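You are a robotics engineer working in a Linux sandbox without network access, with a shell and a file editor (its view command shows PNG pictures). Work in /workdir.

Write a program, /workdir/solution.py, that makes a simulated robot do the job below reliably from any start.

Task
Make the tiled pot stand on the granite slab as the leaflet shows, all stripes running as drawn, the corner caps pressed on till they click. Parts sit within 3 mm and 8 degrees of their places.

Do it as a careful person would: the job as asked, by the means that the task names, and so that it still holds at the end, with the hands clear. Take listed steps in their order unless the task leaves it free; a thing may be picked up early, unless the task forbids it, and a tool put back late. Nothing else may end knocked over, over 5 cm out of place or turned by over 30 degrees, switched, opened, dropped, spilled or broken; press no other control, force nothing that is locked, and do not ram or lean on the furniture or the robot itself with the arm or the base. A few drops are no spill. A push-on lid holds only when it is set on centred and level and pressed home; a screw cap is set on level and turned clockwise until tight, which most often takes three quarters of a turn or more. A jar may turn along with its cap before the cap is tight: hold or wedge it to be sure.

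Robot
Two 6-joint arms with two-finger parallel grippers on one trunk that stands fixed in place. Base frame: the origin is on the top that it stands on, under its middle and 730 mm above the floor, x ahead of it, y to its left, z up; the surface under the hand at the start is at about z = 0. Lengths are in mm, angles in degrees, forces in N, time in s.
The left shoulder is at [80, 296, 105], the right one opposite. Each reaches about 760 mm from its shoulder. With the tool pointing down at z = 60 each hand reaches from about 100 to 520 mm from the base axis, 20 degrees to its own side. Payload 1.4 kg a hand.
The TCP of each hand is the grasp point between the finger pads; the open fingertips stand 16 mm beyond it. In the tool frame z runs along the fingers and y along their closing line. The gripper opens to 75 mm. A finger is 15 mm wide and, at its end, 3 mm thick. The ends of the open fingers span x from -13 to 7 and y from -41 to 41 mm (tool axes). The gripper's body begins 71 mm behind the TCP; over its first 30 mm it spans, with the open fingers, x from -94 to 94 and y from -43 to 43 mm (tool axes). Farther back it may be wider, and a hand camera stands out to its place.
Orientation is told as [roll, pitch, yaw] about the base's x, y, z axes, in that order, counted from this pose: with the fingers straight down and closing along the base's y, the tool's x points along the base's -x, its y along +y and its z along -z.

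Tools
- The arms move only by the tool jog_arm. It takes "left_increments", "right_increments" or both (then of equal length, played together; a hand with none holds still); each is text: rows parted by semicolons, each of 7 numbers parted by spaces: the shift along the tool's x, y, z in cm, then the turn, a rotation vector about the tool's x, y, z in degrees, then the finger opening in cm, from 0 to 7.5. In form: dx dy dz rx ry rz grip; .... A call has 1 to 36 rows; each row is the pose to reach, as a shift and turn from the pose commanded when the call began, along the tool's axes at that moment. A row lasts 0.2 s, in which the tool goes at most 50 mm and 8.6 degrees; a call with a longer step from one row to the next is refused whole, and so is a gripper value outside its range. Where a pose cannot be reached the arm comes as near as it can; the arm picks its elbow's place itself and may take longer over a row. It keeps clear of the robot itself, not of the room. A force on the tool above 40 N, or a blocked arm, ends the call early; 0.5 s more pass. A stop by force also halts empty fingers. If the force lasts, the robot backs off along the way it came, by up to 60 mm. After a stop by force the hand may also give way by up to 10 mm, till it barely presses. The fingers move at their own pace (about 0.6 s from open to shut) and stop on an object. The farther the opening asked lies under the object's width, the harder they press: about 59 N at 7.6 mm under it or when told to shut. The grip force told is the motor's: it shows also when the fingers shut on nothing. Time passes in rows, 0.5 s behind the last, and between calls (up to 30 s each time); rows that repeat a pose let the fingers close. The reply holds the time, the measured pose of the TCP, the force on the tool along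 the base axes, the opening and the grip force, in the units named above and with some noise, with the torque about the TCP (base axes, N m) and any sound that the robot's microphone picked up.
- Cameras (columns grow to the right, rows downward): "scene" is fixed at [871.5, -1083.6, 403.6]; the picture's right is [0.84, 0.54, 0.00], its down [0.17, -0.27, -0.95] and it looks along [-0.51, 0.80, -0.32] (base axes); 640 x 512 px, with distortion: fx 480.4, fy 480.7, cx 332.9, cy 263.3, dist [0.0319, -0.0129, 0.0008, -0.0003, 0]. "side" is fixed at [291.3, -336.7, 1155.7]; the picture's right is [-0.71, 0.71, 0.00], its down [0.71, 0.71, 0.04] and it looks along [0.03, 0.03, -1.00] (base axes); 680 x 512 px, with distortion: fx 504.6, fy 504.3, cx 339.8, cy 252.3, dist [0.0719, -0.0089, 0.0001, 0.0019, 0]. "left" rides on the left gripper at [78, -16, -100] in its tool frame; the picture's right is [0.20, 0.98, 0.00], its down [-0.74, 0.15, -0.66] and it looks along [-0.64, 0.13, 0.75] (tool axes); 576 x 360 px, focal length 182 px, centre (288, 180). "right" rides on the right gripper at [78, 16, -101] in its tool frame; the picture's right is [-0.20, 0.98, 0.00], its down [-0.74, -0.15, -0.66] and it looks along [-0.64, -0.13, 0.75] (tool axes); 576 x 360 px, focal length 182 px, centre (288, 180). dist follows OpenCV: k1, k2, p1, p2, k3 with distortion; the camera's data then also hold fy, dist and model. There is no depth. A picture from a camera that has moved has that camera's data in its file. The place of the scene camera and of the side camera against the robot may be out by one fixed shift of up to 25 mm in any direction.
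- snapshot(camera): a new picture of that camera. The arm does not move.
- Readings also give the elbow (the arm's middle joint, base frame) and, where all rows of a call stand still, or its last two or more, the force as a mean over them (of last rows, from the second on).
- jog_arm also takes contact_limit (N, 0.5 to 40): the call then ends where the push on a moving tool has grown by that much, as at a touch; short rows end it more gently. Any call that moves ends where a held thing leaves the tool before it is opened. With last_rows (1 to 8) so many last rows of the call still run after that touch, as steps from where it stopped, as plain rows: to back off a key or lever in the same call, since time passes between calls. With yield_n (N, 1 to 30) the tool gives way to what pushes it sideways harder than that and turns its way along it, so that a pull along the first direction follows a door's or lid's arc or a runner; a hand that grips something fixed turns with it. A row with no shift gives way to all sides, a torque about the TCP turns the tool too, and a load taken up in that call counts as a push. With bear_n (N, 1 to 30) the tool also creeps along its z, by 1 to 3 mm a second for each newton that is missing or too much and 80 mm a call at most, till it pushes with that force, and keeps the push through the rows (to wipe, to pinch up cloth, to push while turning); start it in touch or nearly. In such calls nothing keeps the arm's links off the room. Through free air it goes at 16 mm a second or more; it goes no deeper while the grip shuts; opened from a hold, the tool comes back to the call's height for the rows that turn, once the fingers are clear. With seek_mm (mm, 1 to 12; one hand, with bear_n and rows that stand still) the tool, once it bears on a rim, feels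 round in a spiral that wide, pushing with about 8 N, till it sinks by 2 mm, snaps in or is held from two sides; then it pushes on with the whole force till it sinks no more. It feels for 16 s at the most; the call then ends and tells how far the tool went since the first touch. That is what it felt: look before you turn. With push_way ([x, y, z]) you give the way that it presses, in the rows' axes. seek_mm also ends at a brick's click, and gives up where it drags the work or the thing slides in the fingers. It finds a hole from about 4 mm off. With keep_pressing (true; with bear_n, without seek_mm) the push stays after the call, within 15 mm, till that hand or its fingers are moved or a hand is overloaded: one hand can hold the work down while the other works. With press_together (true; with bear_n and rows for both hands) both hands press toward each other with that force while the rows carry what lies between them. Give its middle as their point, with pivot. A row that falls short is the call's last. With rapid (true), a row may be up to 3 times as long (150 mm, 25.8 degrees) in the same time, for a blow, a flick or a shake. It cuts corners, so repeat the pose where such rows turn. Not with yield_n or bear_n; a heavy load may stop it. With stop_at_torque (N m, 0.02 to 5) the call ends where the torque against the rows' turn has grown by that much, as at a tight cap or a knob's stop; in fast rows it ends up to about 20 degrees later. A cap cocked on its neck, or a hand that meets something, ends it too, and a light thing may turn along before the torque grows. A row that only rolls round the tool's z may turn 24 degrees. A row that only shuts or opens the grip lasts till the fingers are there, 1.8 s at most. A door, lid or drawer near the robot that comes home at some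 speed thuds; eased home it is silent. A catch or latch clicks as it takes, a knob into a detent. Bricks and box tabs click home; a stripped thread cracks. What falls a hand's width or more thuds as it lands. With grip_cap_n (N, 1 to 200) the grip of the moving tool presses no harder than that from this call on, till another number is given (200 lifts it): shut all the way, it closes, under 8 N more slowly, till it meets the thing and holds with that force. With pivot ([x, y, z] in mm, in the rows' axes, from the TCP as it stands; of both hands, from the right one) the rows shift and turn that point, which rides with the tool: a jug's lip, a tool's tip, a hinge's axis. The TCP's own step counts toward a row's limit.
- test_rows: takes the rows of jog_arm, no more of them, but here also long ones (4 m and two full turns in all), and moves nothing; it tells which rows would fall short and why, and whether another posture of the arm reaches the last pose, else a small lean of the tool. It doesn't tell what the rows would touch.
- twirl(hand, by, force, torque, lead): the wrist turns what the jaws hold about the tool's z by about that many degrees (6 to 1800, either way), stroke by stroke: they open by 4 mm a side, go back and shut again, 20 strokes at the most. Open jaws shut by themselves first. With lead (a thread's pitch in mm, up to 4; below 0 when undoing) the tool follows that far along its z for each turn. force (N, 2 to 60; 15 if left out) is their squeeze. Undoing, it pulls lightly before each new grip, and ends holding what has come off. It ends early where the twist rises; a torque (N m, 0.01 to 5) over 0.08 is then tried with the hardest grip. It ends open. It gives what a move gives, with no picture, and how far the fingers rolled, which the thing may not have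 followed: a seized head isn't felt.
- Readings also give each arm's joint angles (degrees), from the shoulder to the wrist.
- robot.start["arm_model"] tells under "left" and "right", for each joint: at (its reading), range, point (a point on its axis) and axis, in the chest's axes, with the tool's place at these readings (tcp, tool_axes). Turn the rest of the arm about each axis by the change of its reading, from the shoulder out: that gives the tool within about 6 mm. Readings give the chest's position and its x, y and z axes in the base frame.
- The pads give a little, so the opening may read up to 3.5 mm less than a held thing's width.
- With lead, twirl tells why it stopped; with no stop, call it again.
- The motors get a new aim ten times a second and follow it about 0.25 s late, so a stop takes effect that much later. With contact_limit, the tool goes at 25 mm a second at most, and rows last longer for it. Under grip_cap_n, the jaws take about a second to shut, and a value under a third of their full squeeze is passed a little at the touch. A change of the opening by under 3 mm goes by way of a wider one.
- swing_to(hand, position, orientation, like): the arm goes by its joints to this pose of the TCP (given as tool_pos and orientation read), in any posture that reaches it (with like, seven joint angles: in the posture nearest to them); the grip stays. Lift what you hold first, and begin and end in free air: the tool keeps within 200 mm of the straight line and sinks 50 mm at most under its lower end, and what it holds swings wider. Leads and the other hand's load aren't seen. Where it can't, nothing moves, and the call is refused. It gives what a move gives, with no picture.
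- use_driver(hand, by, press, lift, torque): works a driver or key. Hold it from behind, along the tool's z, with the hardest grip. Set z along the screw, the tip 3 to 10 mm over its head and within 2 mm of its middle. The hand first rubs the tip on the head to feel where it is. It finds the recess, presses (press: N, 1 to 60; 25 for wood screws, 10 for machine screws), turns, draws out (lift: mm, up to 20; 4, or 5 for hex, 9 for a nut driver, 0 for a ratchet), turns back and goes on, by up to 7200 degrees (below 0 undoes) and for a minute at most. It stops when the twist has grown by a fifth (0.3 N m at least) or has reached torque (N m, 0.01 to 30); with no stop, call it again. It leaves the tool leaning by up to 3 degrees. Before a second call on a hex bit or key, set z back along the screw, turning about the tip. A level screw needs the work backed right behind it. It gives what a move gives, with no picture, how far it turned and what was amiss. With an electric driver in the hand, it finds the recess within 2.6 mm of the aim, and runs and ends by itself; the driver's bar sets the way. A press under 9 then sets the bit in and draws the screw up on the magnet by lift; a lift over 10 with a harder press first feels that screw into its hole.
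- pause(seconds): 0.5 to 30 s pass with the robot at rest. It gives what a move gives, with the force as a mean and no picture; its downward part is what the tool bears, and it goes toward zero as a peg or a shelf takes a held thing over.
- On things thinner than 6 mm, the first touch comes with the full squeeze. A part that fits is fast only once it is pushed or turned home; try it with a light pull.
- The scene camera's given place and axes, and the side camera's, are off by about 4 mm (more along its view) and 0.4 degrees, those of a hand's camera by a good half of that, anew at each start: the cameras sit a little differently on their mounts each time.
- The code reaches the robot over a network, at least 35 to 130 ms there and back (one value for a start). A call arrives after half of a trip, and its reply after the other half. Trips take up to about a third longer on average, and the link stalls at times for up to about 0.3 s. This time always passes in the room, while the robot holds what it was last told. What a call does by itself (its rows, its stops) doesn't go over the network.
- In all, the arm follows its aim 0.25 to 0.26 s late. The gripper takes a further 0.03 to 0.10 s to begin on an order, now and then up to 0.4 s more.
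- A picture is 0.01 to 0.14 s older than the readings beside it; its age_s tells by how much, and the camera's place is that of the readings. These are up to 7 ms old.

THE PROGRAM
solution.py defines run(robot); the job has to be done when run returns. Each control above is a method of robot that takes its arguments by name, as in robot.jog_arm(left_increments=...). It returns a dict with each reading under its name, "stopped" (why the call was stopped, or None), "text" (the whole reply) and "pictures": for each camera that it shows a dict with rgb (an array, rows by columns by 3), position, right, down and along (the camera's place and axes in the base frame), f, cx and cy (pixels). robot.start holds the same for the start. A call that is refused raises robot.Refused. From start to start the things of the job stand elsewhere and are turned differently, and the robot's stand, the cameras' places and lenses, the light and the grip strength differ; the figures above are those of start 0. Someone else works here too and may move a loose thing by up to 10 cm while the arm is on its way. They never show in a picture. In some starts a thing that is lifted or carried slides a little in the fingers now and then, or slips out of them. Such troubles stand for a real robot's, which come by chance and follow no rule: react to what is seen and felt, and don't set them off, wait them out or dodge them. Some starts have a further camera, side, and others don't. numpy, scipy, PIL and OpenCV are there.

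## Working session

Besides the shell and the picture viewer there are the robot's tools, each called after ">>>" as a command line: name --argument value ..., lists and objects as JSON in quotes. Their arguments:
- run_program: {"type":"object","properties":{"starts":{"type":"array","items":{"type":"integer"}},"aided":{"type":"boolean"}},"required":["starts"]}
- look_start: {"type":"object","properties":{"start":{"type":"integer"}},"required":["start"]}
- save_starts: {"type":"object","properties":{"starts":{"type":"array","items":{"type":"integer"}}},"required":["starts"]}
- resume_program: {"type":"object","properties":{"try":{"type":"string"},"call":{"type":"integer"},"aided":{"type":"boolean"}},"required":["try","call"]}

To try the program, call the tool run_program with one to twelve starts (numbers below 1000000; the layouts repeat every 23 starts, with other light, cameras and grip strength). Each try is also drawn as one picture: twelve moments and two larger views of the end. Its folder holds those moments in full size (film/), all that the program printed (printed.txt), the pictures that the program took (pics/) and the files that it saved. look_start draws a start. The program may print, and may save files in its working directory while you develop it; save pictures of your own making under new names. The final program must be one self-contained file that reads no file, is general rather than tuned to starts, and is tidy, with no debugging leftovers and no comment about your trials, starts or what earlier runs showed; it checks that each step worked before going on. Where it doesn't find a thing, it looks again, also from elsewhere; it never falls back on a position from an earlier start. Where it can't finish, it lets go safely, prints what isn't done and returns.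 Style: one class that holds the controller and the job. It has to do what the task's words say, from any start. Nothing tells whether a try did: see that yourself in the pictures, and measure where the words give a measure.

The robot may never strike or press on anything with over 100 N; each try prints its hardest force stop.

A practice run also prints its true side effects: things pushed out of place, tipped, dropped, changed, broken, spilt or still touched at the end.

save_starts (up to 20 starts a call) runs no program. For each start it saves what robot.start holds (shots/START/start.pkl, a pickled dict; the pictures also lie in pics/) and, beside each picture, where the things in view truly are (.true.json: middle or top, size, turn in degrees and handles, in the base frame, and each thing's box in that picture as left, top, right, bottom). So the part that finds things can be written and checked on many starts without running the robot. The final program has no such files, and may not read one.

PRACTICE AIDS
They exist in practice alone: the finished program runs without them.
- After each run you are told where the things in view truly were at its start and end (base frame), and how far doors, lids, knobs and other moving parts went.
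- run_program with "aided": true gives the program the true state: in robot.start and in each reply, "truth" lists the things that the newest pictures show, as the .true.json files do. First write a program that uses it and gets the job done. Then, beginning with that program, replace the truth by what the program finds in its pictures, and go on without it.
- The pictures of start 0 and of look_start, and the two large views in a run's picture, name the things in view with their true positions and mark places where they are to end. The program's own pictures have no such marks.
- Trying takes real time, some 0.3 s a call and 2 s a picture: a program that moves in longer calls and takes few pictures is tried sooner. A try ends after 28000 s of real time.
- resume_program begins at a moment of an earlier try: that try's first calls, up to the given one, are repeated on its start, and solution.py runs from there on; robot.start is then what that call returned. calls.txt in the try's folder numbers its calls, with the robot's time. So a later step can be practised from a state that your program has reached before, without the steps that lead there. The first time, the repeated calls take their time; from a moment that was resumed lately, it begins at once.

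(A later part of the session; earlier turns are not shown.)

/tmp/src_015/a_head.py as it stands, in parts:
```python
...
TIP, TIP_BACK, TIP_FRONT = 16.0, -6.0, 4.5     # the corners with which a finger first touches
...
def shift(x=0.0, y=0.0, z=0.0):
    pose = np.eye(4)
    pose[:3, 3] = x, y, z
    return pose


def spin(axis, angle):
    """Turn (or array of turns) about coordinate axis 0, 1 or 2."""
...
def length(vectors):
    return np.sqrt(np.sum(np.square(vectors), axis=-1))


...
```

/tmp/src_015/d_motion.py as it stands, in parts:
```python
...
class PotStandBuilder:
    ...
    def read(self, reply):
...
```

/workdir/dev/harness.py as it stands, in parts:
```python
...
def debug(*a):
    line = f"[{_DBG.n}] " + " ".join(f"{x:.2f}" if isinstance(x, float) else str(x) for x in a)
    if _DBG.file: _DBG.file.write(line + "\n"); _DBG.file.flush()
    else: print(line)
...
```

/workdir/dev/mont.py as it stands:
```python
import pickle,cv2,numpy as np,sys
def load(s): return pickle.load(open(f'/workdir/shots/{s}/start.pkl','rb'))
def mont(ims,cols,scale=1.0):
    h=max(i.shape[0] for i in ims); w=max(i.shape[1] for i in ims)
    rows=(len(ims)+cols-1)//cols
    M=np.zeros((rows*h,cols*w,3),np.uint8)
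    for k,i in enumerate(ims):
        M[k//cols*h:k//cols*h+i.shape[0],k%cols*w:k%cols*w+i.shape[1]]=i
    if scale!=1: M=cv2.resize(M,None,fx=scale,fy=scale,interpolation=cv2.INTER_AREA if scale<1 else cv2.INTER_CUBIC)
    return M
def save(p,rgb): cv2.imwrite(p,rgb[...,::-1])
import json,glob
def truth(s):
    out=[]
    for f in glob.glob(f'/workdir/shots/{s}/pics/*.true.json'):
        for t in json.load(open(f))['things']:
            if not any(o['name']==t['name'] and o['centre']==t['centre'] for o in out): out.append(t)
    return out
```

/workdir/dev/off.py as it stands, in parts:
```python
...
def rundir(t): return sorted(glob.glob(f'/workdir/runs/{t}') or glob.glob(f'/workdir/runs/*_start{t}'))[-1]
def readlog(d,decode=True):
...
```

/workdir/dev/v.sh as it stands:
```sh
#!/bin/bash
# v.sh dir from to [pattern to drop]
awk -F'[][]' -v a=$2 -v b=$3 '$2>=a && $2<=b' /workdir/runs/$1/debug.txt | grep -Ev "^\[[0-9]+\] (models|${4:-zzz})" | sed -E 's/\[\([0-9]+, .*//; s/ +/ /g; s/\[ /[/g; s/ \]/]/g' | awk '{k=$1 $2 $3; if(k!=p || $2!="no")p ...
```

View /workdir/dev/a.png

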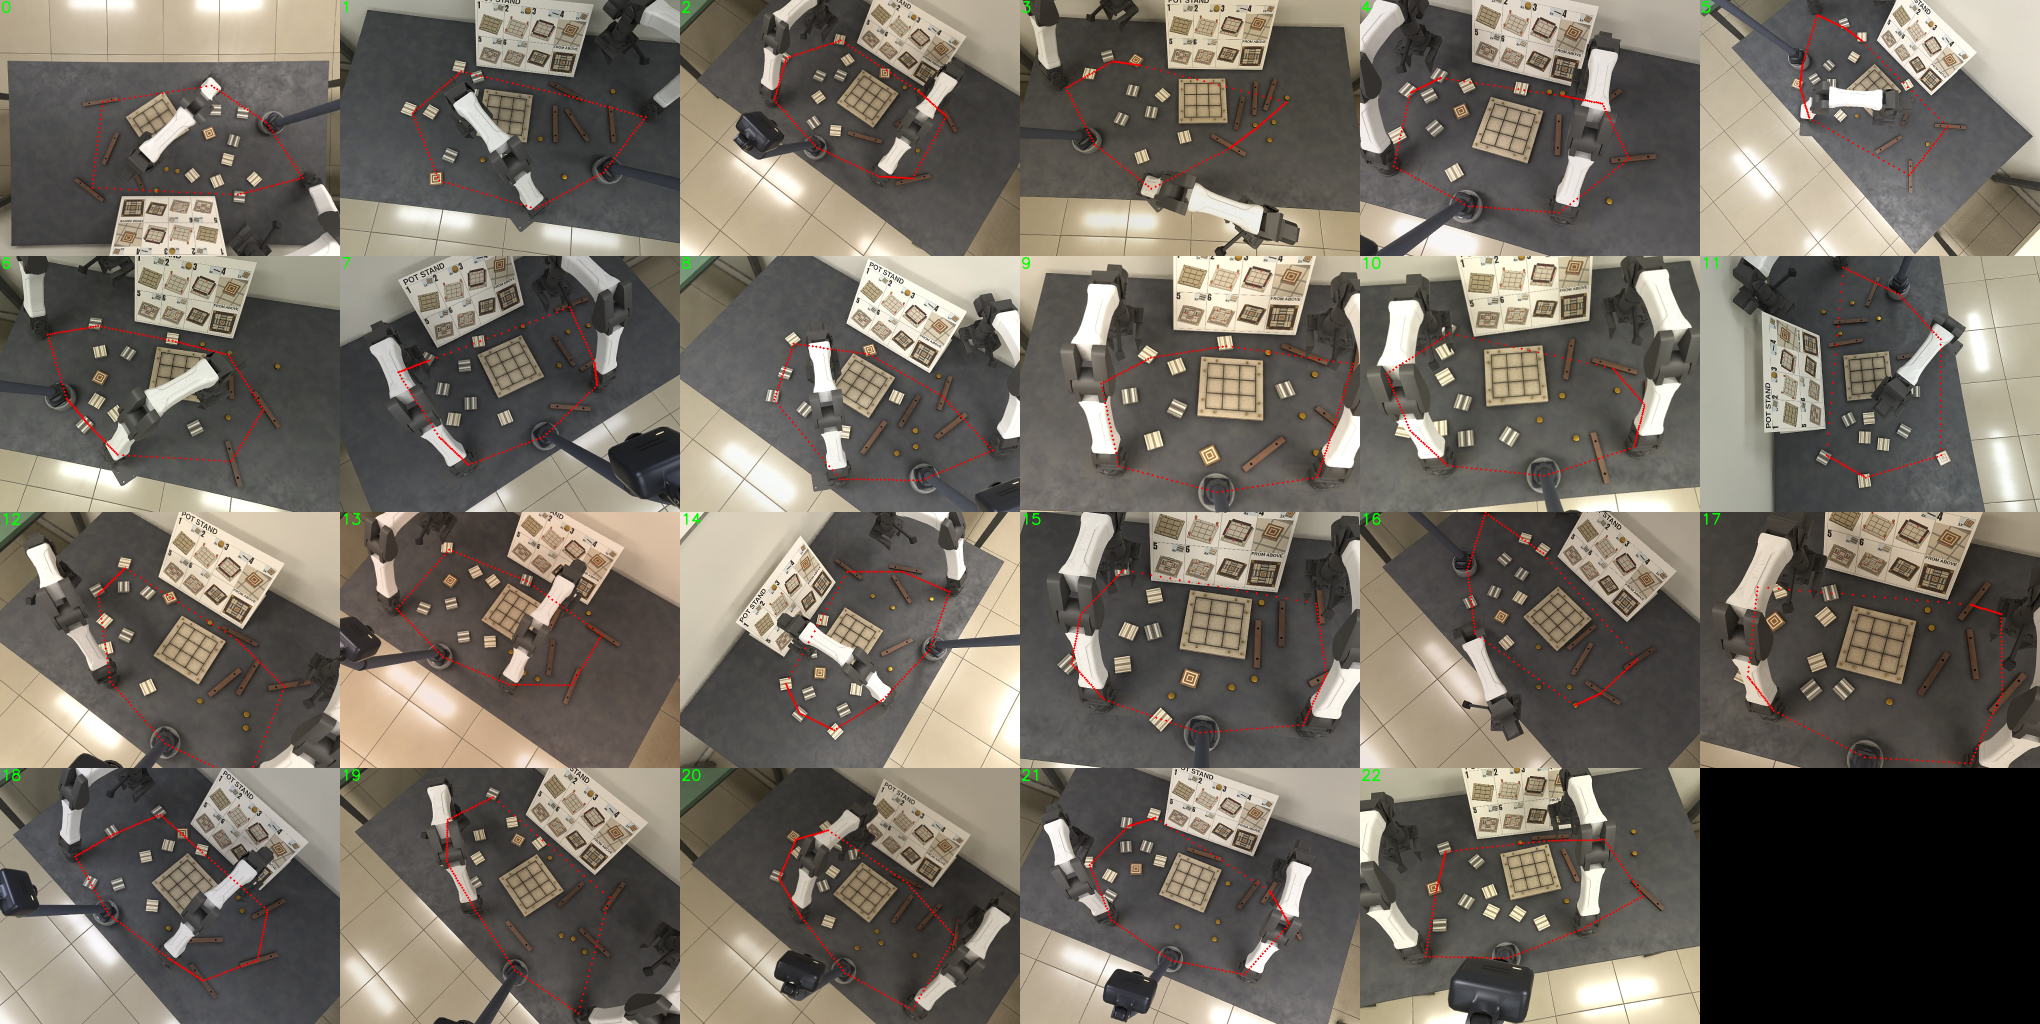

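```bash
cd /workdir/dev; grep -n "opened" /workdir/runs/015_start72/debug.txt | head -20; ./v.sh 015_start72 130 345 'slab \[|closed' | head -150
```

```text
57:[110] opened 25.90
81:[133] opened 25.90
105:[162] opened 25.60
207:[281] opened 25.60
242:[312] opened 25.90
262:[331] opened 25.80
381:[427] opened 26.00
399:[445] opened 25.80
429:[485] opened 25.60
462:[515] opened 55.60
491:[541] opened 56.10
514:[562] opened 55.90
537:[584] opened 56.00
552:[602] opened 56.10
574:[620] opened 56.30
600:[639] opened 49.00
623:[656] opened 49.70
643:[673] opened 49.10
658:[689] opened 56.30
679:[711] opened 49.70
[130] held [-0.7 -0.35 0.43 -0. -0.88 0.] 0.88 [-0.39 -0.4 0.49 0.04 -2.97 -0.04] 0.96 0.97
[130] MISS cap 1 [0.66 0.55 13.13 0.06 -0.3 0.09] [0.2 0.3 0.5]
[131] descend [0.02 -0.02 -0.1 -0.41 -0.03 -0.08] [0.35 0.78 0.13 0.31 0.68 0.35] [1.6 0.2 2.3]
[132] held [-0.86 -0.4 0.6 0. -0.74 -0.01] 1.00 [-1.3 -0.56 1.81 0.04 -2.14 -0.04] 1.00 1.00
[132] MISS cap 2 [1.83 -0.58 -0.5 -0.01 -0.05 -0.23] [1.6 0.2 2.3]
[133] opened 25.90
[135] JUDGE cap [1.18 -0.25 -0.17 -0.05 -0.2 0.] 1.00 1.00 True
[138] part cap [1.31 3.48 -1.86 0.2 -1.26 -0.] z 14.14 0.92 1.00
[139] heard snap 2
[140] descend [-0.22 0.94 -1.61 -1.61 -0.64 -0.2] [0.35 0.78 0.13 0.31 0.68 0.35] [0.6 1.5 9.7]
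[140] pressed [0.6 1.5 9.7] [0.17 -0.51 -0.61] [0.47 0.26 0.61] (0, 0, 0)
[142] choose cap right [606.84 -453.56] tilt 31.00 6.81
[145] part cap [0.06 -4.21 -3.49 -0.04 -0.11 0.] z -3.01 0.98 1.00
[147] descend [-0.12 0.19 -0.48 -0.42 -0.05 -0.1] [0.35 0.78 0.13 0.31 0.68 0.35] [-0.7 -0.4 0.3]
[148] part cap [2. 2.82 -0.54 -0.01 0.13 0.] z -3.54 0.96 1.00
[148] pick miss [-1.81 -1.21 -0.03] [-0.7 -0.4 0.3]
[154] held [-0.43 -0.38 0.77 -0.01 -0.34 0.02] 0.96 [-1.32 -0.75 2.78 -0.01 -1.9 0.01] 1.00 0.90
[154] MISS cap 0 [-4.12 -5.63 20.57 0.33 1.25 -1.33] [1.3 0.2 -0.1]
[156] descend [0.01 -0.31 0.79 0.77 -0.09 -0.15] [0.28 0.9 -0.16 0.06 0.65 0.28] [0.4 -0.2 -0.3]
[157] held [-0.53 -0.36 0.83 -0.01 -0.2 0.02] 0.92 [-1.55 -0.76 3.05 -0.02 -1.82 0.02] 0.96 0.81
[157] MISS cap 1 [0.62 0.49 13.76 0.3 0.43 -0.07] [0.4 -0.2 -0.3]
[159] descend [-0.08 -0.11 -0.07 -0.71 -0.22 0.09] [0.29 0.71 0.31 0.53 0.6 0.19] [0.2 -0.3 2.1]
[160] held [-0.32 -0.28 0.67 0.02 -0.74 -0.04] 0.92 [-0.47 -0.5 1.58 0.09 -3.3 -0.09] 0.88 1.00
[160] MISS cap 2 [2.47 -0.78 -0.17 -0.76 -0.8 -0.07] [0.2 -0.3 2.1]
[162] opened 25.60
[165] JUDGE cap [1.68 -0.36 -0.17 -0.04 -0.24 0.] 1.00 1.00 True
[168] part cap [1.42 1.52 -1.75 0.68 -1.37 -0.] z 14.25 1.00 1.00
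[170] descend [-0.12 0.11 -2.21 -5.29 -1.21 0.13] [0.29 0.71 0.31 0.53 0.6 0.19] [2.1 0.7 2.4]
[170] pressed [2.1 0.7 2.4] [0.09 -9.25 7.04] [11.02 1.38 -3.45] (0, 0, 0)
[175] part cap [0.29 2.88 -2.51 0.7 0.24 0.] z 13.49 0.88 1.00
[177] descend [-0.31 0.94 -1.5 -1.33 -0.87 -0.36] [0.29 0.71 0.31 0.53 0.6 0.19] [0.7 1.6 10.]
[177] pressed [0.7 1.6 10.] [0.03 0.2 -1.22] [-0.11 -0.17 1.22] (0, 0, 0)
[182] part cap [1.45 -0.82 -1. 0.16 1.95 -0.] z 15.00 0.98 1.00
[183] descend [-0.2 0.55 -1.21 -1.41 -0.59 0.07] [0.29 0.71 0.31 0.53 0.6 0.19] [-0.7 1.3 10.1]
[183] pressed [-0.7 1.3 10.1] [0.32 -0.51 1.11] [0.55 -0.25 -1.11] (0, 0, 0)
[187] part cap [0.19 -0.31 -0.63 -0.6 -0.17 0.] z 13.62 1.00 1.00
[189] descend [-0.14 -0.11 -3.58 -7.88 -1.36 0.12] [0.29 0.71 0.31 0.53 0.6 0.19] [1.3 -0.7 3.6]
[189] pressed [1.3 -0.7 3.6] [-0.35 -10.47 13.98] [14.44 2.28 -9.56] (0, 0, 0)
[194] part cap [0.29 0.19 -0.04 -0.49 -0.17 -0.] z 13.45 0.96 1.00
[196] descend [-0.22 1.96 -3.5 -3.33 -0.93 -0.3] [0.29 0.71 0.31 0.53 0.6 0.19] [-0.5 0.9 13.3]
[196] pressed [-0.5 0.9 13.3] [0.94 0.02 -0.36] [0.68 -0.65 0.36] (0, 0, 0)
[201] part cap [-0.49 -0.68 0.38 0.89 3.13 0.02] z 15.39 0.82 1.00
[202] descend [-0.3 1.2 -2.57 -3.03 -1. -0.39] [0.29 0.71 0.31 0.53 0.6 0.19] [-1.9 2.4 15.1]
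[202] pressed [-1.9 2.4 15.1] [0.84 -0.74 2.25] [0.84 -0.73 -2.25] (0, 0, 0)
[203] shove cap right [729.17 -421.95] [-145.9 -24.84 0.] 46.00 [20.68 3.65 4.51]
[206] part cap [2.66 0.16 -1.51 0.04 -0.14 0.] z -2.65 1.00 1.00
[208] descend [-0.04 -0.03 0.21 -0.01 -0.04 -0.08] [0.29 0.71 0.31 0.53 0.6 0.19] [-0.4 -0.4 0.5]
[209] pressed [2. -0.7 0.3] [25.78 93.59 -104.37] [-140.24 -24.95 5.18] [-145.9 -24.84 0.]
[212] part cap [-1.64 3.13 1.37 -0. -0. -0.] z -1.29 0.96 1.00
[212] choose cap right [595.15 -441.67] tilt 31.00 7.23
[215] part cap [-0.75 -3.32 -1.98 0.02 0.1 -0.] z -3.28 0.84 1.00
[217] descend [-0.01 0.51 0.9 0.2 -0.08 -0.01] [0.29 0.71 0.31 0.53 0.6 0.19] [-0.7 -0.7 4.3]
[218] part cap [1.29 2.93 -0.73 0.02 0.03 -0.] z -4.00 0.80 1.00
[218] pick miss [2.52 -3.73 10.61] [-0.7 -0.7 4.3]
[220] descend [-0.06 0.41 1.8 0.75 -0.06 0.16] [0.29 0.71 0.31 0.53 0.6 0.19] [-0.4 -0.6 4.4]
[221] part cap [-0.12 -0.21 -0.09 -0.08 -0.03 0.] z -4.10 0.80 1.00
[221] pick miss [4.98 0.64 10.45] [-0.4 -0.6 4.4]
[223] descend [0.2 0.67 1.14 -0.2 -0.05 0.06] [0.29 0.71 0.31 0.53 0.6 0.19] [-0.9 -0.4 4.9]
[224] part cap [-0.08 0.58 -0.07 0.05 0.04 -0.] z -4.17 0.78 1.00
[224] pick miss [3.59 -2.79 10.49] [-0.9 -0.4 4.9]
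[226] descend [0.02 0.61 1.34 0.18 0.02 0.16] [0.29 0.71 0.31 0.53 0.6 0.19] [-0.2 -0.3 3.9]
[227] part cap [-0.13 -0.29 0.13 -0.06 0.01 -0.] z -4.04 0.80 1.00
[227] pick miss [3.51 0.9 10.36] [-0.2 -0.3 3.9]
[227] choose cap right [595.36 -441.98] tilt 31.00 7.31
[232] part cap [-0.56 -2.25 0.32 0.04 -0.08 0.] z -3.72 0.88 1.00
[234] descend [-0. 0.47 1.13 0.49 -0.1 0.18] [0.29 0.71 0.31 0.53 0.6 0.19] [0.2 -0.7 4.6]
[235] part cap [1.55 2.81 -0.55 0.01 0.06 -0.] z -4.26 0.84 1.00
[235] pick miss [2.27 -4.06 10.82] [0.2 -0.7 4.6]
[237] descend [0.09 0.53 1.73 0.97 -0.09 -0.06] [0.29 0.71 0.31 0.53 0.6 0.19] [-0.2 -0.5 5.9]
[238] part cap [-0.06 -0.01 -0.27 -0.02 -0.02 0.] z -4.53 0.82 1.00
[238] pick miss [3.44 -0.41 10.78] [-0.2 -0.5 5.9]
[240] descend [0.15 0.58 1.7 0.81 -0.08 0.11] [0.29 0.71 0.31 0.53 0.6 0.19] [-0.8 -2.2 6.4]
[241] part cap [0.22 0.13 -0.14 0.02 -0.05 0.] z -4.67 0.82 1.00
[241] pick miss [2.35 -1.49 10.97] [-0.8 -2.2 6.4]
[243] descend [0.34 0.89 1.15 0.51 -0.11 0.1] [0.29 0.71 0.31 0.53 0.6 0.19] [0.5 -1.6 6.5]
[244] part cap [0.46 -0.05 -0.16 -0.02 0.02 -0.] z -4.82 0.84 1.00
[244] pick miss [0.45 -2.07 11.05] [0.5 -1.6 6.5]
[244] choose cap right [596.98 -441.36] tilt 31.00 7.36
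[249] part cap [-2.16 -0.6 1.82 0.07 0.1 -0.] z -3.00 0.82 1.00
[251] descend [0.15 0.03 1.21 -0. -0.38 0.04] [0.29 0.71 0.31 0.53 0.6 0.19] [0.8 0.1 0.6]
[252] part cap [0.86 -2.54 -0.31 -0.09 0.01 -0.] z -3.32 0.80 1.00
[252] pick miss [3.59 -1.04 7.61] [0.8 0.1 0.6]
[254] descend [-0.07 0.16 0.42 -0.46 -0.36 0.17] [0.38 0.73 1.04 0.52 0.37 0.21] [0.2 -0.8 3.3]
[255] part cap [0.37 0.3 -0.06 0.01 -0.11 0.] z -3.38 0.82 1.00
[255] pick miss [1.99 -0.99 1.74] [0.2 -0.8 3.3]
[257] descend [-0.07 0.12 0.29 -0.1 -0.58 -0.01] [0.33 0.82 1.29 0.25 0.16 0.32] [1. -0.3 2.7]
[258] part cap [-0.08 -0.33 -0.4 -0.02 0.03 -0.] z -3.78 0.84 1.00
[258] pick miss [-0.87 -0.09 0.46] [1. -0.3 2.7]
[264] held [-0.65 -0.67 0.29 -0.03 0.04 0.07] 0.88 [-1.19 -0.8 1.46 -0.07 -0.8 0.06] 0.96 1.00
[264] MISS cap 0 [2.71 0.77 30.7 0.54 0.28 -0.29] [1.5 0. -0.6]
[265] descend [-0.26 -0.43 -0.32 1.04 0.25 -0.39] [0.29 0.89 1.3 0.19 -0.19 0.31] [-1.5 -0.8 3.7]
[266] held [-0.68 -0.26 0.46 -0.01 -0.18 0.01] 0.77 [-1.38 -0.53 2.19 -0.01 -1.64 0.] 0.77 1.00
[266] MISS cap 1 [-5.91 0.7 7.08 -0.27 1.57 0.06] [-1.5 -0.8 3.7]
[267] descend [-0.07 1.15 0.77 3.01 0.08 0.19] [0.29 0.89 1.3 0.19 -0.19 0.31] [-4.8 -0.7 15.]
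[268] held [-0.68 -0.32 0.36 0.01 -0.14 -0.03] 0.77 [-1.26 -0.57 1.87 0.02 -1.65 -0.03] 0.81 1.00
[268] MISS cap 2 [-6.94 -0.82 6.81 -0.31 1.22 0.19] [-4.8 -0.7 15.]
[269] descend [-0.35 1.26 1.05 3.64 -0.4 0.19] [0.29 0.89 1.3 0.19 -0.19 0.31] [-5.7 -0.5 16.4]
[270] held [-0.67 -0.39 0.34 -0.01 -0.04 0.02] 0.77 [-1.17 -0.56 1.7 -0.02 -1.42 0.02] 0.81 1.00
[270] MISS cap 3 [-4.4 -0.17 7.89 -0.62 1.4 0.31] [-5.7 -0.5 16.4]
[271] heard snap 3
[271] descend [-0.24 0.24 0.13 1.32 -0.24 0.03] [0.29 0.89 1.3 0.19 -0.19 0.31] [-3.2 0. 12.9]
[272] held [-1.21 -0.4 0.78 -0.02 0.18 0.05] 0.85 [-2.28 -0.77 3.11 -0.05 -1.12 0.04] 0.96 1.00
[272] slab sought None
[272] MISS cap 4 [-0.47 0.48 -0.05 -0.33 1.17 -0.07] [-3.2 0. 12.9]
[273] stopped right None []
[274] held [-1.27 -0.41 0.37 -0.04 -0.2 0.09] 0.88 [-1.98 -0.77 2.06 -0.1 -1.56 0.1] 0.96 1.00
[274] slab sought None
[274] MISS cap 5 [-0.57 0.23 -0.02 -1.21 1.09 -0.02] [-3.4 -2.1 6.6]
[275] heard pop 2
[277] descend [-0.22 1.23 0.74 3.16 -0.52 0.35] [0.29 0.89 1.3 0.19 -0.19 0.31] [-4.8 -0.2 16.2]
[278] held [-0.96 -0.33 0.12 -0.03 -0.36 0.07] 0.77 [-1.16 -0.49 0.99 -0.08 -1.86 0.08] 0.77 1.00
[278] MISS cap 6 [-4.26 0.2 7.83 -1.13 1.08 0.52] [-4.8 -0.2 16.2]
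[279] stopped right stopped in row 3 (right hand): it sank and bears again, or is held from two sides; the commanded pose is now the measured one []
[280] held [-1.27 -0.35 0.33 -0.05 -0.17 0.11] 0.88 [-1.93 -0.69 1.99 -0.12 -1.78 0.12] 0.96 1.00
[280] slab sought None
[280] MISS cap 7 [-0.54 0.79 1.49 -1.45 0.08 0.05] [1. -0.2 0.2]
[281] opened 25.60
[283] JUDGE cap [1.16 -0.95 -0.17 -0.05 -0.1 0.] 1.00 1.00 True
[286] part cap [-0.99 -0.69 -1.1 0.5 0.72 0.] z 14.90 0.96 1.00
[287] heard snap 3
[287] descend [-0.56 1.04 -1.36 0.15 -0.57 -0.72] [0.29 0.89 1.3 0.19 -0.19 0.31] [-3. 1.7 15.1]
[287] pressed [-3. 1.7 15.1] [-1.35 7.24 0.38] [-6.82 -2.79 -0.38] (0, 0, 0)
[291] part cap [-1.93 -2.24 -1.61 0.05 -1.39 -0.] z 14.39 1.00 1.00
[292] heard snap 4
[293] descend [-0.21 0.74 -1.96 -1.63 -0.69 0.13] [0.29 0.89 1.3 0.19 -0.19 0.31] [-1.8 0. 8.8]
[293] pressed [-1.8 0. 8.8] [0.31 1.78 1.27] [-1.18 -0.47 -1.81] (0, 0, 0)
[295] choose strip right [398.86 -395.72] tilt 0.00 3.23
[297] part strip [-0.37 2.2 0.72 0.22 -0.01 -0.05] z -0.60 1.00 1.00
[298] descend [-0.05 -0. -0.93 0.43 0.33 0.02] [0.29 0.89 1.3 0.19 -0.19 0.31] [0.9 -0.1 0.5]
[299] part strip [1.84 -1. -0.5 -0.33 0.05 0.41] z -1.11 0.97 1.00
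[299] pick miss [-7.17 2.35 -2.7] [0.9 -0.1 0.5]
[300] descend [0.15 -0.1 -0.26 0.19 0.33 -0.11] [0.26 0.89 0.74 0.45 0.01 0.32] [0.3 -0.5 1.]
[301] part strip [-0.01 -0.02 -0.12 0.17 0.22 0.11] z -1.22 0.93 0.99
[301] pick miss [0.65 0.61 -0.14] [0.3 -0.5 1.]
[305] held [-0.47 0.01 -0.42 0.02 0.13 -0.41] 0.89 [-0.47 0.04 -0.54 0.05 0.27 -0.38] 0.89 0.98
[305] MISS strip 0 [-2.58 -1.69 30.29 0.49 -0.33 -0.53] [1.3 -1.3 0.1]
[306] descend [-0.06 -0.41 -0.01 0.02 0.33 0.19] [0.35 0.84 0.59 0.56 0.21 0.25] [0.6 -0.2 -0.1]
[307] held [-0.4 -0.02 -0.33 -0. 0.24 -0.37] 0.94 [-0.46 0.03 -0.55 -0.01 0.53 -0.3] 0.92 0.98
[307] MISS strip 1 [2.62 -0.41 10.64 0.14 -0.75 0.17] [0.6 -0.2 -0.1]
[308] descend [-0.07 0.57 0.66 0.91 0.03 -0.04] [0.31 0.59 0.58 0.58 0.4 0.36] [1.6 -2.1 6.7]
[309] held [-0.43 -0.01 -0.36 0.01 0.27 -0.34] 0.95 [-0.47 0.04 -0.56 0.02 0.55 -0.28] 0.95 0.91
[309] MISS strip 2 [0.82 -0.85 6.56 -0.18 0.12 -0.05] [1.6 -2.1 6.7]
[310] descend [-0. 0.15 0.18 0.33 0.08 0.13] [0.31 0.59 0.58 0.58 0.4 0.36] [1.4 -0.7 5.]
[311] held [-0.42 0.01 -0.47 -0.01 0.06 -0.42] 0.94 [-0.42 0.03 -0.6 -0.06 0.07 -0.42] 0.94 1.00
[311] MISS strip 3 [0.51 0.5 1.92 0.01 0.11 0.13] [1.4 -0.7 5.]
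[312] opened 25.90
[314] JUDGE strip [0.19 -0.57 0.13 -0.02 0.31 0.1] 0.85 0.99 True
[314] choose strip right [631.42 -329.62] tilt 31.00 6.92
[317] part strip [0.98 -0.07 -0.51 0.09 0.06 0.25] z -2.75 1.00 0.99
[319] descend [-0.07 0.1 0.22 0.26 0.11 -0.29] [0.31 0.9 0.58 0.58 0.4 0.36] [2.4 -1. 0.2]
```

```bash
cd /workdir/dev; cat t64.py; ./v.sh 015_start72 314 345 'slab \[|closed'; python3 - <<'E'
from off import *
L=readlog(rundir('015_start72'),False)
for i in range(326,334):
    n,k,r=L[i]
    print(i,n,{a:(b if len(str(b))<400 else str(b)[:200]+'...'+str(b)[-150:]) for a,b in k.items()},[r.get(x) for x in ('clock','right_tool_pos','right_ft_force','right_gripper_width','stopped')] if 'clock' in r else '')
E
```

```text
from off import *
import off; off.debug=lambda *a:0
# command / rest pairs
def pairs(d):
    L=readlog(d,False);j=PotStandBuilder.__new__(PotStandBuilder)
    j.arms=[Record(name=n,side=s,held=None) for n,s in SIDES.items()];j.clicks=0
    j.read(L[0][2]);cmd={a.name:None for a in j.arms};out={a.name:[] for a in j.arms};last={}
    for i,(n,k,r) in enumerate(L[1:],1):
        if isinstance(r,str) or n=='snapshot': continue
        j.read(r)
        for a in j.arms:
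            if n=='swing_to' and k['hand']==a.name:
                T=shift(*k['position']);T[:3,:3]=Rotation.from_euler('xyz',k['orientation'],degrees=True).as_matrix()
                cmd[a.name]=inverse(shoulder(a.side))@T@spin(1,180);last[a.name]=None
            elif n=='jog_arm' and a.name+'_increments' in k:
                if r['stopped'] or 'bear_n' in k or any('reach' in x for x in r) or cmd[a.name] is None: cmd[a.name]=None;continue
                rows=np.array([[float(x) for x in row.split()] for row in k[a.name+'_increments'].split(';')])
                P=np.array([cmd[a.name]]+[cmd[a.name]@from_vector(np.r_[x[:3]*10,x[3:6]]) for x in rows]);cmd[a.name]=P[-1]
                Q=solve_joints(a.side,P)
                tail=Q[-1]-Q[max(0,len(Q)-5)]
                nxt=L[i+1][0] if i+1<len(L) else None
                q=a.q.copy()
                if nxt=='pause': j.read(L[i+1][2]);q=a.q.copy()
                z=(shoulder(a.side)@links(a.side,q)[3]@shift(z=TIP))[2,3]
                out[a.name].append((i,Q[-1],q,tail,a.force.copy(),z,a.opening))
    return out
if __name__=='__main__':
  D={}
  for s in (69,70,71,72,73,74,76,77,78,80,81,85):
    D[s]=pairs(rundir(f'015_start{s}'))
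  pickle.dump(D,open('lagdata.pkl','wb'))
[314] JUDGE strip [0.19 -0.57 0.13 -0.02 0.31 0.1] 0.85 0.99 True
[314] choose strip right [631.42 -329.62] tilt 31.00 6.92
[317] part strip [0.98 -0.07 -0.51 0.09 0.06 0.25] z -2.75 1.00 0.99
[319] descend [-0.07 0.1 0.22 0.26 0.11 -0.29] [0.31 0.9 0.58 0.58 0.4 0.36] [2.4 -1. 0.2]
[320] part strip [1.99 3.1 1.21 0.1 0.14 0.32] z -1.53 0.94 0.96
[320] pick miss [0.07 -1.96 -1.54] [2.4 -1. 0.2]
[326] held [0.17 -0.04 -0.58 -0.17 -0.09 -0.58] 0.94 [0.29 0.05 -1.05 -0.4 -0.27 -0.61] 0.93 0.00
[326] MISS strip 0 [-3.35 1.84 27.62 0.56 1.03 0.67] [1.5 0.4 0.2]
[327] descend [-0.04 -0.08 -0.09 0.28 -0.19 0.04] [0.27 0.59 0.71 0.73 0.47 0.19] [0.2 -1.1 1.]
[328] held [0.21 -0.2 -0.52 -0.15 0.02 -0.48] 0.96 [0.87 0.06 -1.68 -0.22 0.34 -0.3] 0.96 0.00
[328] MISS strip 1 [-1.37 0.37 10.22 0.09 0.67 -0.16] [0.2 -1.1 1.]
[329] descend [-0.09 0.52 0.35 0.61 -0.04 0.] [0.25 0.54 0.66 0.9 0.35 0.21] [-0.9 -1.9 7.2]
[330] held [0.18 -0.15 -0.48 -0.15 0.03 -0.47] 0.98 [0.74 0.06 -1.45 -0.23 0.3 -0.3] 0.98 0.00
[330] MISS strip 2 [0.87 0.55 4.16 -0.12 -0.05 0.02] [-0.9 -1.9 7.2]
[331] opened 25.80
[333] JUDGE strip [-0.25 -0.65 0.24 0.01 0.16 0.09] 0.82 0.69 True
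[333] choose strip right [691.41 -363.29] tilt 39.00 58.28
[336] part strip [1.51 -2.58 3.76 0.16 0.25 -3.86] z 0.98 0.08 0.00
[336] choose strip right [663.85 -400.89] tilt 31.00 10.06
[339] part strip [0.55 -0.94 2.03 0.1 0.43 -0.15] z -0.71 0.96 1.00
[341] descend [0.08 0.95 1.48 0.86 0.34 0.11] [0.25 0.96 0.66 0.9 0.35 0.21] [3.8 -0.6 0.]
[342] part strip [-1.9 -0.04 -1.62 0.17 -0.35 0.28] z -2.34 0.28 0.70
[342] choose strip right [658.67 -396.31] tilt 31.00 8.05
326 snapshot {'camera': 'right'} 
327 jog_arm {'right_increments': '-0.0480 -0.1431 0.0563 -0.0546 -0.3349 0.0900 1.0000;-0.1576 -0.4800 0.1823 -0.1748 -1.1177 0.2910 1.0000;-0.2035 -0.6255 0.2340 -0.2232 -1.4538 0.3733 1.0000;0.7092 -0.4855 1.2167 -0.0199 -0.0870 0.6...;1.2581 -0.1148 2.0935 0.2776 0.5641 0.8746 1.0000;1.3876 -0.1212 2.2779 0.2771 0.5653 0.8750 1.0000;1.3876 -0.1212 2.2779 0.2771 0.5653 0.8750 1.0000'} [671.5, [373.7, -140.6, 51.0], [0.2, -1.1, 1.0], 16.9, None]
328 snapshot {'camera': 'right'} 
329 jog_arm {'right_increments': '-0.8639 -0.0396 -0.9404 0.2167 -1.0206 -0.2623 1.0000;-1.0604 -0.0201 -1.2564 0.2177 -1.0226 -0.2630 1.0000;-1.2567 -0.0005 -1.5724 0.2187 -1.0245 -0.2638 1.0000;-1.2588 -0.1034 -1.6067 0.0459 -1.2042...0.0087 0.8054 -0.0228 -0.3707 -0.1278 1.0000;0.5752 -0.0173 1.0179 -0.0235 -0.3690 -0.1273 1.0000;0.8020 -0.0307 1.3485 -0.0246 -0.3664 -0.1264 1.0000'} [675.8, [374.7, -138.8, 43.9], [-0.9, -1.9, 7.2], 16.9, None]
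330 snapshot {'camera': 'right'} 
331 jog_arm {'right_increments': '-0.8775 0.0042 -1.0448 -0.0206 -0.5039 -0.1502 1.0000;-0.8775 0.0042 -1.0448 -0.0206 -0.5039 -0.1502 1.0000;-0.8775 0.0042 -1.0448 -0.0206 -0.5039 -0.1502 2.6000;-0.8775 0.0042 -1.0448 -0.0206 -0.5039 -0.1502 2.6000'} [677.5, [372.0, -136.9, 44.9], [-0.1, -0.8, 1.6], 25.8, None]
332 jog_arm {'right_increments': '0.0336 0.3242 -0.1301 -0.9109 -0.1288 0.0816 2.6000;-0.5815 0.2795 -0.6898 -0.6063 -1.0480 -0.1883 2.6000;-0.7182 0.2922 -0.9020 -0.6056 -1.0495 -0.1888 2.6000;-0.8548 0.3049 -1.1142 -0.6049 -1.0509 -0.1894 2.6000;-1.1277 0.3305 -1.5383 -0.6035 -1.0537 -0.1905 2.6000;-1.6727 0.3817 -2.3862 -0.6008 -1.0587 -0.1924 2.6000;-1.9447 0.4074 -2.8099 -0.5995 -1.0610 -0.1934 2.6000'} [679.5, [371.4, -137.2, 69.9], [0.1, 1.1, -1.1], 25.9, None]
333 snapshot {'camera': 'right'} 
```

```bash
cd /workdir/dev; ./v.sh 015_start72 405 492 'slab \[|closed'; python3 - <<'E'
from off import *
L=readlog(rundir('015_start72'),False)
for i in list(range(424,429))+list(range(442,448))+list(range(482,488)):
    n,k,r=L[i]
    print(i,n,{a:(b if len(str(b))<200 else str(b)[:60]+'...'+str(b)[-60:]) for a,b in k.items()},[r.get(x) for x in ('clock','right_tool_pos','right_ft_force','right_gripper_width','stopped')] if 'clock' in r else '')
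E
```

```text
[405] held [-1.65 -0.31 -0.51 -0.3 0.51 -1.17] 0.95 [0.68 0.13 -3.37 -0.14 2.49 -0.14] 1.00 0.73
[405] MISS strip 1 [-3.14 -0.59 12.4 0.22 0.38 -0.42] [1.5 0.5 1.2]
[406] descend [-0.07 0.47 0.6 0.3 -0.19 -0.24] [0.3 0.73 0.45 0.75 0.66 0.37] [-1.6 -2.7 5.1]
[407] held [-0.34 -0.33 -1.06 -0.18 -0.03 -0.71] 0.98 [0.99 0.03 -3.13 -0.18 0.83 -0.2] 1.00 0.80
[407] slab sought None
[407] MISS strip 2 [1.03 -2.14 7.04 -0.44 -0.84 -0.71] [-1.6 -2.7 5.1]
[408] descend [-0.14 0.62 0.15 -0.33 0.08 -0.2] [0.3 0.73 0.45 0.75 0.66 0.37] [-1.3 -1.7 7.1]
[409] held [-0.33 -0.3 -1.12 -0.18 -0.07 -0.72] 0.96 [1.11 0.11 -3.39 -0.17 0.85 -0.18] 0.98 0.80
[409] slab sought None
[409] MISS strip 3 [1.94 -0.08 5.96 -0.64 -0.71 -0.05] [-1.3 -1.7 7.1]
[410] descend [-0.08 0.68 1.09 1.28 -0.42 -0.35] [0.3 0.73 0.45 0.75 0.66 0.37] [-1.9 -2.2 12.6]
[411] held [-0.79 -0.32 -0.83 -0.18 0.2 -0.77] 0.93 [0.85 0.08 -3.12 -0.11 1.45 -0.15] 1.00 0.76
[411] slab sought None
[411] MISS strip 4 [-1.61 -0.31 8.83 -0.41 0.32 -0.48] [-1.9 -2.2 12.6]
[412] stopped right None []
[413] held [-2.73 1.2 0.46 -0.12 0.31 -0.48] 0.21 [0.89 -0.55 -3.2 -0.13 7.09 -0.65] 0.61 0.00
[413] slab sought None
[413] MISS strip 5 [-4.84 -1.55 8.88 -3.56 0.78 -0.3] [0. 3. 5.5]
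[416] descend [-0.05 0.55 0.92 1.2 -0.05 -0.2] [0.3 0.73 0.45 0.75 0.66 0.37] [-3.4 -1.6 11.6]
[417] held [-1.76 0.48 0.09 0. 0.29 0.36] 1.00 [-1.28 0.68 -0.67 -0.06 0.48 0.55] 0.98 0.00
[417] slab sought None
[417] MISS strip 6 [0.39 0.84 7.2 0.18 0.54 -1.13] [-3.4 -1.6 11.6]
[418] stopped right None []
[419] held [-1.75 0.5 0.2 -0.02 0.42 0.3] 0.96 [-1.27 0.72 -0.57 -0.07 0.6 0.49] 0.96 0.00
[419] slab sought None
[419] MISS strip 7 [1.39 -0.97 6.41 -3.1 -2.6 -0.77] [-2.6 -3.5 5.6]
[422] descend [0.03 0.59 0.55 0.34 0.01 -0.46] [0.3 0.73 0.45 0.75 0.66 0.37] [-1.2 -1.2 5.7]
[422] spot [240. -390.]
[425] held [-2. 0.5 0.13 0.02 -0.01 0.39] 0.95 [-2.08 -1.02 -0.05 1.35 -0.24 2.17] 0.75 0.00
[426] descend [-0.07 -0.2 0.54 0.72 -0.26 -0.21] [0.3 0.73 0.45 0.75 0.66 0.38] [-4.8 0.4 12.2]
[427] opened 26.00
[428] choose strip right [238.17 -391.39] tilt 12.00 5.49
[430] part strip [1.72 1.49 -0.66 -0.15 -0.13 -0.1] z -0.66 0.99 1.00
[431] descend [0.01 -0.17 0.03 -0.16 0.08 -0.15] [0.3 0.73 0.45 0.75 0.66 0.37] [-0.1 0.1 0.3]
[432] part strip [0.43 -0.02 0.74 -0.28 0.06 0.12] z 0.08 1.00 0.99
[432] pick miss [-0.2 0.44 -1.5] [-0.1 0.1 0.3]
[437] held [0.11 0.02 -0.66 0.03 0.21 -0.37] 0.89 [-0.41 0.2 -1.3 0.09 1.44 -0.07] 0.94 0.00
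[437] MISS strip 0 [0.22 1.6 36.69 -1.01 -0.4 -0.61] [-1.6 -2.4 -1.]
[439] descend [-0.04 -0.04 0.14 0.17 -0.16 -0.13] [0.31 0.63 0.47 0.65 0.7 0.28] [0.2 0. 0.1]
[440] held [0.05 0.01 -0.6 0.05 0.22 -0.35] 0.97 [-0.08 0.06 -0.84 0.1 0.62 -0.26] 0.95 0.98
[440] MISS strip 1 [0.4 0.1 12.29 0.31 0.14 -0.14] [0.2 0. 0.1]
[442] descend [-0.11 0.62 -0.54 -0.3 -0.43 0.24] [0.28 0.6 0.55 0.75 0.6 0.2] [1.4 0.7 6.3]
[443] held [0.02 -0.01 -0.63 0.05 0.26 -0.3] 0.92 [-0.13 0.04 -0.85 0.12 0.67 -0.2] 0.90 1.00
[443] MISS strip 2 [0.45 -0.47 3.73 -0.03 0.62 0.22] [1.4 0.7 6.3]
[445] opened 25.80
[448] JUDGE strip [0.98 -1.53 0.34 0.01 0.08 -0.17] 0.75 0.94 True
[451] search strip right 35.17 9
[454] search strip right 13.09 9
[456] search strip right 5.00 9
[459] search strip right 3.48 10
[459] choose strip right [532.34 -328.31] tilt 12.00 7.73
[462] part strip [0.79 -0.09 -0.52 -0.06 0.02 0.21] z -2.10 1.00 1.00
[464] descend [-0.05 0.06 -0.59 -0.48 0.12 0.3] [0.28 0.6 0.55 0.75 0.6 0.2] [0.1 0.3 -0.4]
[465] part strip [-0.31 -0.44 0.05 -0.21 -0.02 0.1] z -2.05 0.85 0.99
[465] pick miss [-0.41 1.54 -2.51] [0.1 0.3 -0.4]
[467] descend [-0.03 0.09 0.26 0.11 -0.18 -0.26] [0.25 0.64 0.2 0.46 0.67 0.37] [0.7 -0.8 -0.4]
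[468] part strip [-0.03 -0.33 -0.09 0.14 0.11 -0.07] z -2.15 0.92 1.00
[468] pick miss [0.94 -0.1 2.63] [0.7 -0.8 -0.4]
[470] descend [0.07 0.15 -0.18 -0.18 0.16 0.06] [0.23 0.69 0.35 0.53 0.57 0.22] [0.2 -0.7 0.9]
[471] part strip [0.31 0.27 0.01 -0.01 -0.05 0.02] z -2.13 0.96 1.00
[471] pick miss [-0.16 -0.56 -0.13] [0.2 -0.7 0.9]
[477] held [0.48 0. -0.66 0.02 0.09 0.06] 1.00 [0.96 0.29 -2.02 -0.06 0.71 0.22] 1.00 0.96
[477] MISS strip 0 [-5.33 -0.32 26.2 0.6 1.46 -1.09] [2.6 0.2 -0.2]
[479] descend [-0.02 0. -0.61 -0.48 -0.08 0.08] [0.28 0.78 0.24 0.42 0.66 0.25] [0.8 0. 0.4]
[480] held [0.48 -0. -0.84 0.03 -0.21 -0.04] 0.96 [0.83 0.21 -1.86 0.03 0.16 0.07] 0.96 0.99
[480] MISS strip 1 [0.72 0.71 10.18 0.1 -0.24 0.16] [0.8 0. 0.4]
[482] descend [0.01 0.1 0.47 0.6 0.05 -0.03] [0.26 0.79 -0.12 0.13 0.62 0.3] [1.7 0. 5.3]
[483] held [0.38 -0.01 -0.71 0.02 0. -0.04] 0.98 [0.78 0.24 -1.82 0. 0.48 0.09] 0.98 0.98
[483] MISS strip 2 [-0.18 0.33 3.04 0.06 0.34 -0.15] [1.7 0. 5.3]
[485] opened 25.60
[488] JUDGE strip [0.01 -0.51 0.08 -0.02 0.06 -0.08] 0.81 0.76 True
[488] choose centre right [374.59 163.05] tilt 31.00 6.30
[491] part centre [-1.31 3.35 -0.34 -0.01 0.05 0.29] z 0.73 0.97 0.97
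424 jog_arm {'right_increments': '0.8092 -0.2342 -0.6315 0.3466 0.2424 0.2556 1.0000;2.7071 -0....0000;23.9921 10.4812 -19.2148 12.6142 2.8108 13.9887 1.0000'} [919.9, [223.7, -413.4, 57.2], [0.4, -0.4, 0.8], 16.8, None]
425 snapshot {'camera': 'right'} 
426 jog_arm {'right_increments': '0.1850 -0.0528 0.1806 0.2439 -0.3810 0.3043 1.0000;0.6221 -0...03 1.0000;3.1530 0.0064 3.2322 -0.4277 0.7445 -0.7076 1.0000'} [924.0, [221.5, -411.9, 22.9], [-4.8, 0.4, 12.2], 16.8, None]
427 jog_arm {'right_increments': '-0.7252 -0.0895 -0.8041 0.1315 -0.3961 0.3163 1.0000;-0.7252... 2.6000;-0.7252 -0.0895 -0.8041 0.1315 -0.3961 0.3163 2.6000'} [925.6, [221.3, -412.2, 23.4], [-0.1, 0.8, -0.4], 26.0, None]
428 jog_arm {'right_increments': '-0.0075 -0.0174 -0.0587 0.0639 -0.1999 0.0773 2.6000;-0.4248...2.6000;-3.4000 -0.1545 -4.0042 1.1018 -0.3608 -0.7959 2.6000'} [928.0, [222.8, -411.7, 71.0], [0.5, 0.1, -0.5], 26.0, None]
442 pause {'seconds': 1.0} [955.6, [521.5, -110.7, 37.8], [1.4, 0.7, 6.3], 17.0, None]
443 snapshot {'camera': 'right'} 
444 jog_arm {'right_increments': '0.2881 -0.0736 -1.3265 0.6478 -0.0267 -0.0706 1.0000;0.2881 ... 2.6000;0.2881 -0.0736 -1.3265 0.6478 -0.0267 -0.0706 2.6000'} [957.5, [524.6, -108.7, 39.1], [-0.6, 0.1, 1.2], 25.8, None]
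445 pause {'seconds': 1.0} [959.1, [524.6, -108.8, 39.1], [0.1, -0.5, 0.7], 25.8, None]
446 jog_arm {'right_increments': '0.1572 -0.3263 -0.1051 1.0074 0.2780 0.0164 2.6000;0.4446 -0...45 2.6000;0.6970 -0.4797 -2.8738 1.0571 0.2936 0.0245 2.6000'} [961.1, [524.8, -108.9, 67.2], [-1.2, -1.6, -1.0], 25.8, None]
447 pause {'seconds': 1.0} [962.7, [525.0, -109.0, 67.3], [-2.0, -1.0, -1.1], 25.8, None]
482 pause {'seconds': 1.0} [1039.8, [529.1, -240.8, 39.8], [1.7, 0.0, 5.3], 17.1, None]
483 snapshot {'camera': 'right'} 
484 jog_arm {'right_increments': '-0.2986 0.0173 -1.2049 -0.1989 -0.6648 -0.0266 1.0000;-0.298...2.6000;-0.2986 0.0173 -1.2049 -0.1989 -0.6648 -0.0266 2.6000'} [1041.7, [529.1, -240.8, 40.7], [0.0, 0.5, -0.5], 25.6, None]
485 pause {'seconds': 1.0} [1043.3, [529.2, -240.8, 40.7], [-1.0, 0.7, 0.2], 25.6, None]
486 jog_arm {'right_increments': '0.0230 -0.0192 -0.1108 -0.0527 -0.1410 -0.0623 2.6000;-0.061...0 2.6000;-0.4571 0.0619 -2.1825 -0.4948 0.4353 0.0661 2.6000'} [1045.3, [529.1, -241.8, 64.9], [-3.4, 0.1, -0.7], 25.6, None]
487 pause {'seconds': 1.0} [1046.9, [529.3, -241.5, 65.3], [-2.8, -0.3, -0.9], 25.6, None]
```

```bash
cd /workdir/dev; cat > t66.py <<'E'
from off import *
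import re
for s in (69,70,71,72,73,74,76,77,78,80,81,85):
    d=rundir(f'015_start{s}');L=readlog(d,False);txt=open(d+'/debug.txt').read().split('\n')
    last=None;row=[]
    for l in txt:
        m=re.match(r'\[(\d+)\] MISS (\w+) \d+ \[(.*?)\]',l)
        if m: last=(int(m[1]),m[2],[float(x) for x in m[3].split()])
        m=re.match(r'\[(\d+)\] opened',l)
        if m and last and int(m[1])-last[0]<4:
            i=last[0];nm=L[i][1]['camera']
            def tip(r):
                T=shift(*r[nm+'_tool_pos']);T[:3,:3]=Rotation.from_euler('xyz',r[nm+'_orientation'],degrees=True).as_matrix();return (T@spin(1,180)@shift(z=TIP))[:3,3]
            dv=tip(L[int(m[1])][2])-tip(L[i-1][2])
            row.append(f"{last[1][:3]}{i}:{length(dv[:2]):.1f}/{dv[2]:.1f}(h{last[2][2]:.0f})")
    print(s,' '.join(row))
E
python3 t66.py
```

```text
69 cap87:0.1/0.6(h0) cap102:0.3/0.6(h1) cap131:0.2/0.7(h1) cap165:0.4/1.0(h1) str190:4.3/0.6(h-0) str211:4.0/1.4(h1) str233:0.7/1.0(h4)
70 cap80:0.3/0.5(h-1) cap95:0.4/0.5(h2) cap120:0.7/1.3(h0) cap172:0.5/1.3(h0) str218:0.4/-1.1(h2) str233:0.4/0.8(h3) str254:3.9/1.2(h2) str277:3.6/1.3(h2) cen297:0.1/0.9(h2) gre312:0.6/0.5(h-1) gre329:0.4/0.8(h2) gre365:3.5/1.4(h4) gre387:1.6/1.5(h3) cre414:0.1/2.3(h1) cre442:1.4/2.4(h3) cre470:0.2/1.9(h2) cre516:1.0/3.3(h1)
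71 cap72:0.3/0.5(h-0) cap87:0.1/0.5(h0) cap106:0.3/0.6(h1) cap133:0.6/-0.2(h-0) str158:0.6/1.0(h2) str173:0.4/0.7(h1) str196:0.6/0.8(h2) str215:3.5/1.1(h2) cen234:2.8/1.5(h-0) gre251:0.7/0.8(h4) gre266:0.8/0.7(h2) gre286:0.7/0.3(h2) gre305:0.8/0.9(h0) cre327:0.3/2.9(h0) cre344:0.5/3.7(h1) cre364:0.4/3.1(h2) cre383:1.1/5.0(h2)
72 cap109:3.6/0.9(h0) cap132:0.9/0.7(h-0) cap160:0.2/0.9(h-0) cap280:0.3/-0.1(h1) str311:4.1/1.4(h2) str330:3.5/1.0(h4) str443:3.9/1.3(h4) str483:0.1/0.9(h3) cen514:0.1/1.5(h6) gre540:0.4/0.4(h2) gre560:0.6/0.6(h2) gre582:0.4/0.7(h3) gre619:2.9/1.8(h2) cre638:1.0/4.8(h1) cre655:0.4/4.0(h2) cre672:3.4/7.9(h3) cre709:1.2/9.2(h3)
73 cap76:0.9/0.6(h-1) cap91:0.3/0.9(h1) cap114:0.5/0.5(h1) cap133:1.5/0.9(h1) str158:3.5/0.8(h2) str175:0.5/0.6(h1) str190:3.4/0.8(h0) str210:1.0/1.4(h4) cen232:0.4/0.9(h1) gre249:0.4/0.8(h2) gre266:3.0/1.3(h2) gre284:0.8/0.5(h2) gre307:3.2/1.6(h2) cre323:0.6/2.6(h0) cre340:1.4/5.4(h1) cre357:0.5/2.4(h1) cre382:0.9/2.5(h0)
74 cap72:0.4/0.4(h-1) cap93:0.9/0.6(h1) cap110:0.3/0.8(h-1) cap154:0.7/0.9(h2) str185:5.0/0.8(h3) str207:0.2/0.7(h3)
76 cap74:0.5/0.6(h-0) cap89:0.5/0.4(h-0) cap104:1.7/0.6(h-1) cap130:1.8/-0.6(h1) str147:4.1/0.8(h2) str164:0.7/0.5(h2) str182:4.3/0.8(h2)
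77 cap89:0.6/0.2(h-1) cap108:0.8/1.0(h1) cap132:0.7/0.4(h-1) cap164:0.4/0.9(h-0) str179:4.2/0.9(h1) str196:2.8/1.0(h1) str215:0.5/0.8(h3) str244:3.9/0.2(h4) cen272:3.0/1.5(h3) gre287:0.1/0.7(h0) gre304:0.3/0.9(h3) gre331:0.8/0.8(h3) gre350:0.9/0.6(h2) cre365:0.8/1.6(h2) cre382:0.5/3.2(h3) cre401:1.0/3.1(h3) cre436:0.9/4.1(h1)
78 cap73:1.7/0.7(h-1) cap88:1.2/0.3(h0) cap105:2.2/0.2(h-1) cap172:0.3/1.1(h4)
80 cap79:1.2/-0.0(h-0) cap97:1.0/-3.6(h2) cap123:2.7/0.6(h-1) cap152:0.5/0.5(h-0) str168:1.6/1.0(h2) str185:2.9/0.7(h1) str205:1.8/0.9(h4) str223:3.6/0.9(h1) cen272:0.4/0.5(h2) gre287:1.8/-0.0(h0) gre309:0.6/0.6(h1) gre333:0.4/1.1(h5)
81 cap68:2.8/0.7(h1) cap89:1.3/0.0(h3) cap114:0.2/0.4(h-1) cap140:0.7/0.5(h-0) str160:0.5/0.5(h2) str182:0.3/0.3(h3) str205:0.5/0.8(h4) str233:0.3/0.7(h2) cen250:0.1/0.7(h1) gre265:0.5/0.6(h0) gre282:0.8/0.4(h0) gre299:0.9/0.5(h2) gre328:0.3/0.5(h2) cre343:0.4/0.4(h1) cre360:0.5/3.9(h0) cre377:0.8/2.1(h2) cre396:0.6/3.0(h1)
85 cap79:0.2/0.7(h2) cap96:0.1/0.4(h-0) cap125:1.0/0.5(h-1) cap151:0.7/0.4(h-0) str171:0.6/0.6(h2) str193:0.1/0.5(h2) str214:4.3/0.9(h3) str246:3.6/1.2(h3) cen261:0.8/0.6(h2) gre276:0.7/0.5(h1) gre293:0.1/0.5(h1) gre310:0.5/0.8(h2) gre334:0.6/2.2(h2) cre349:0.7/2.4(h-0) cre366:0.7/4.1(h2) cre390:1.3/3.1(h1) cre410:0.9/3.2(h1)
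```

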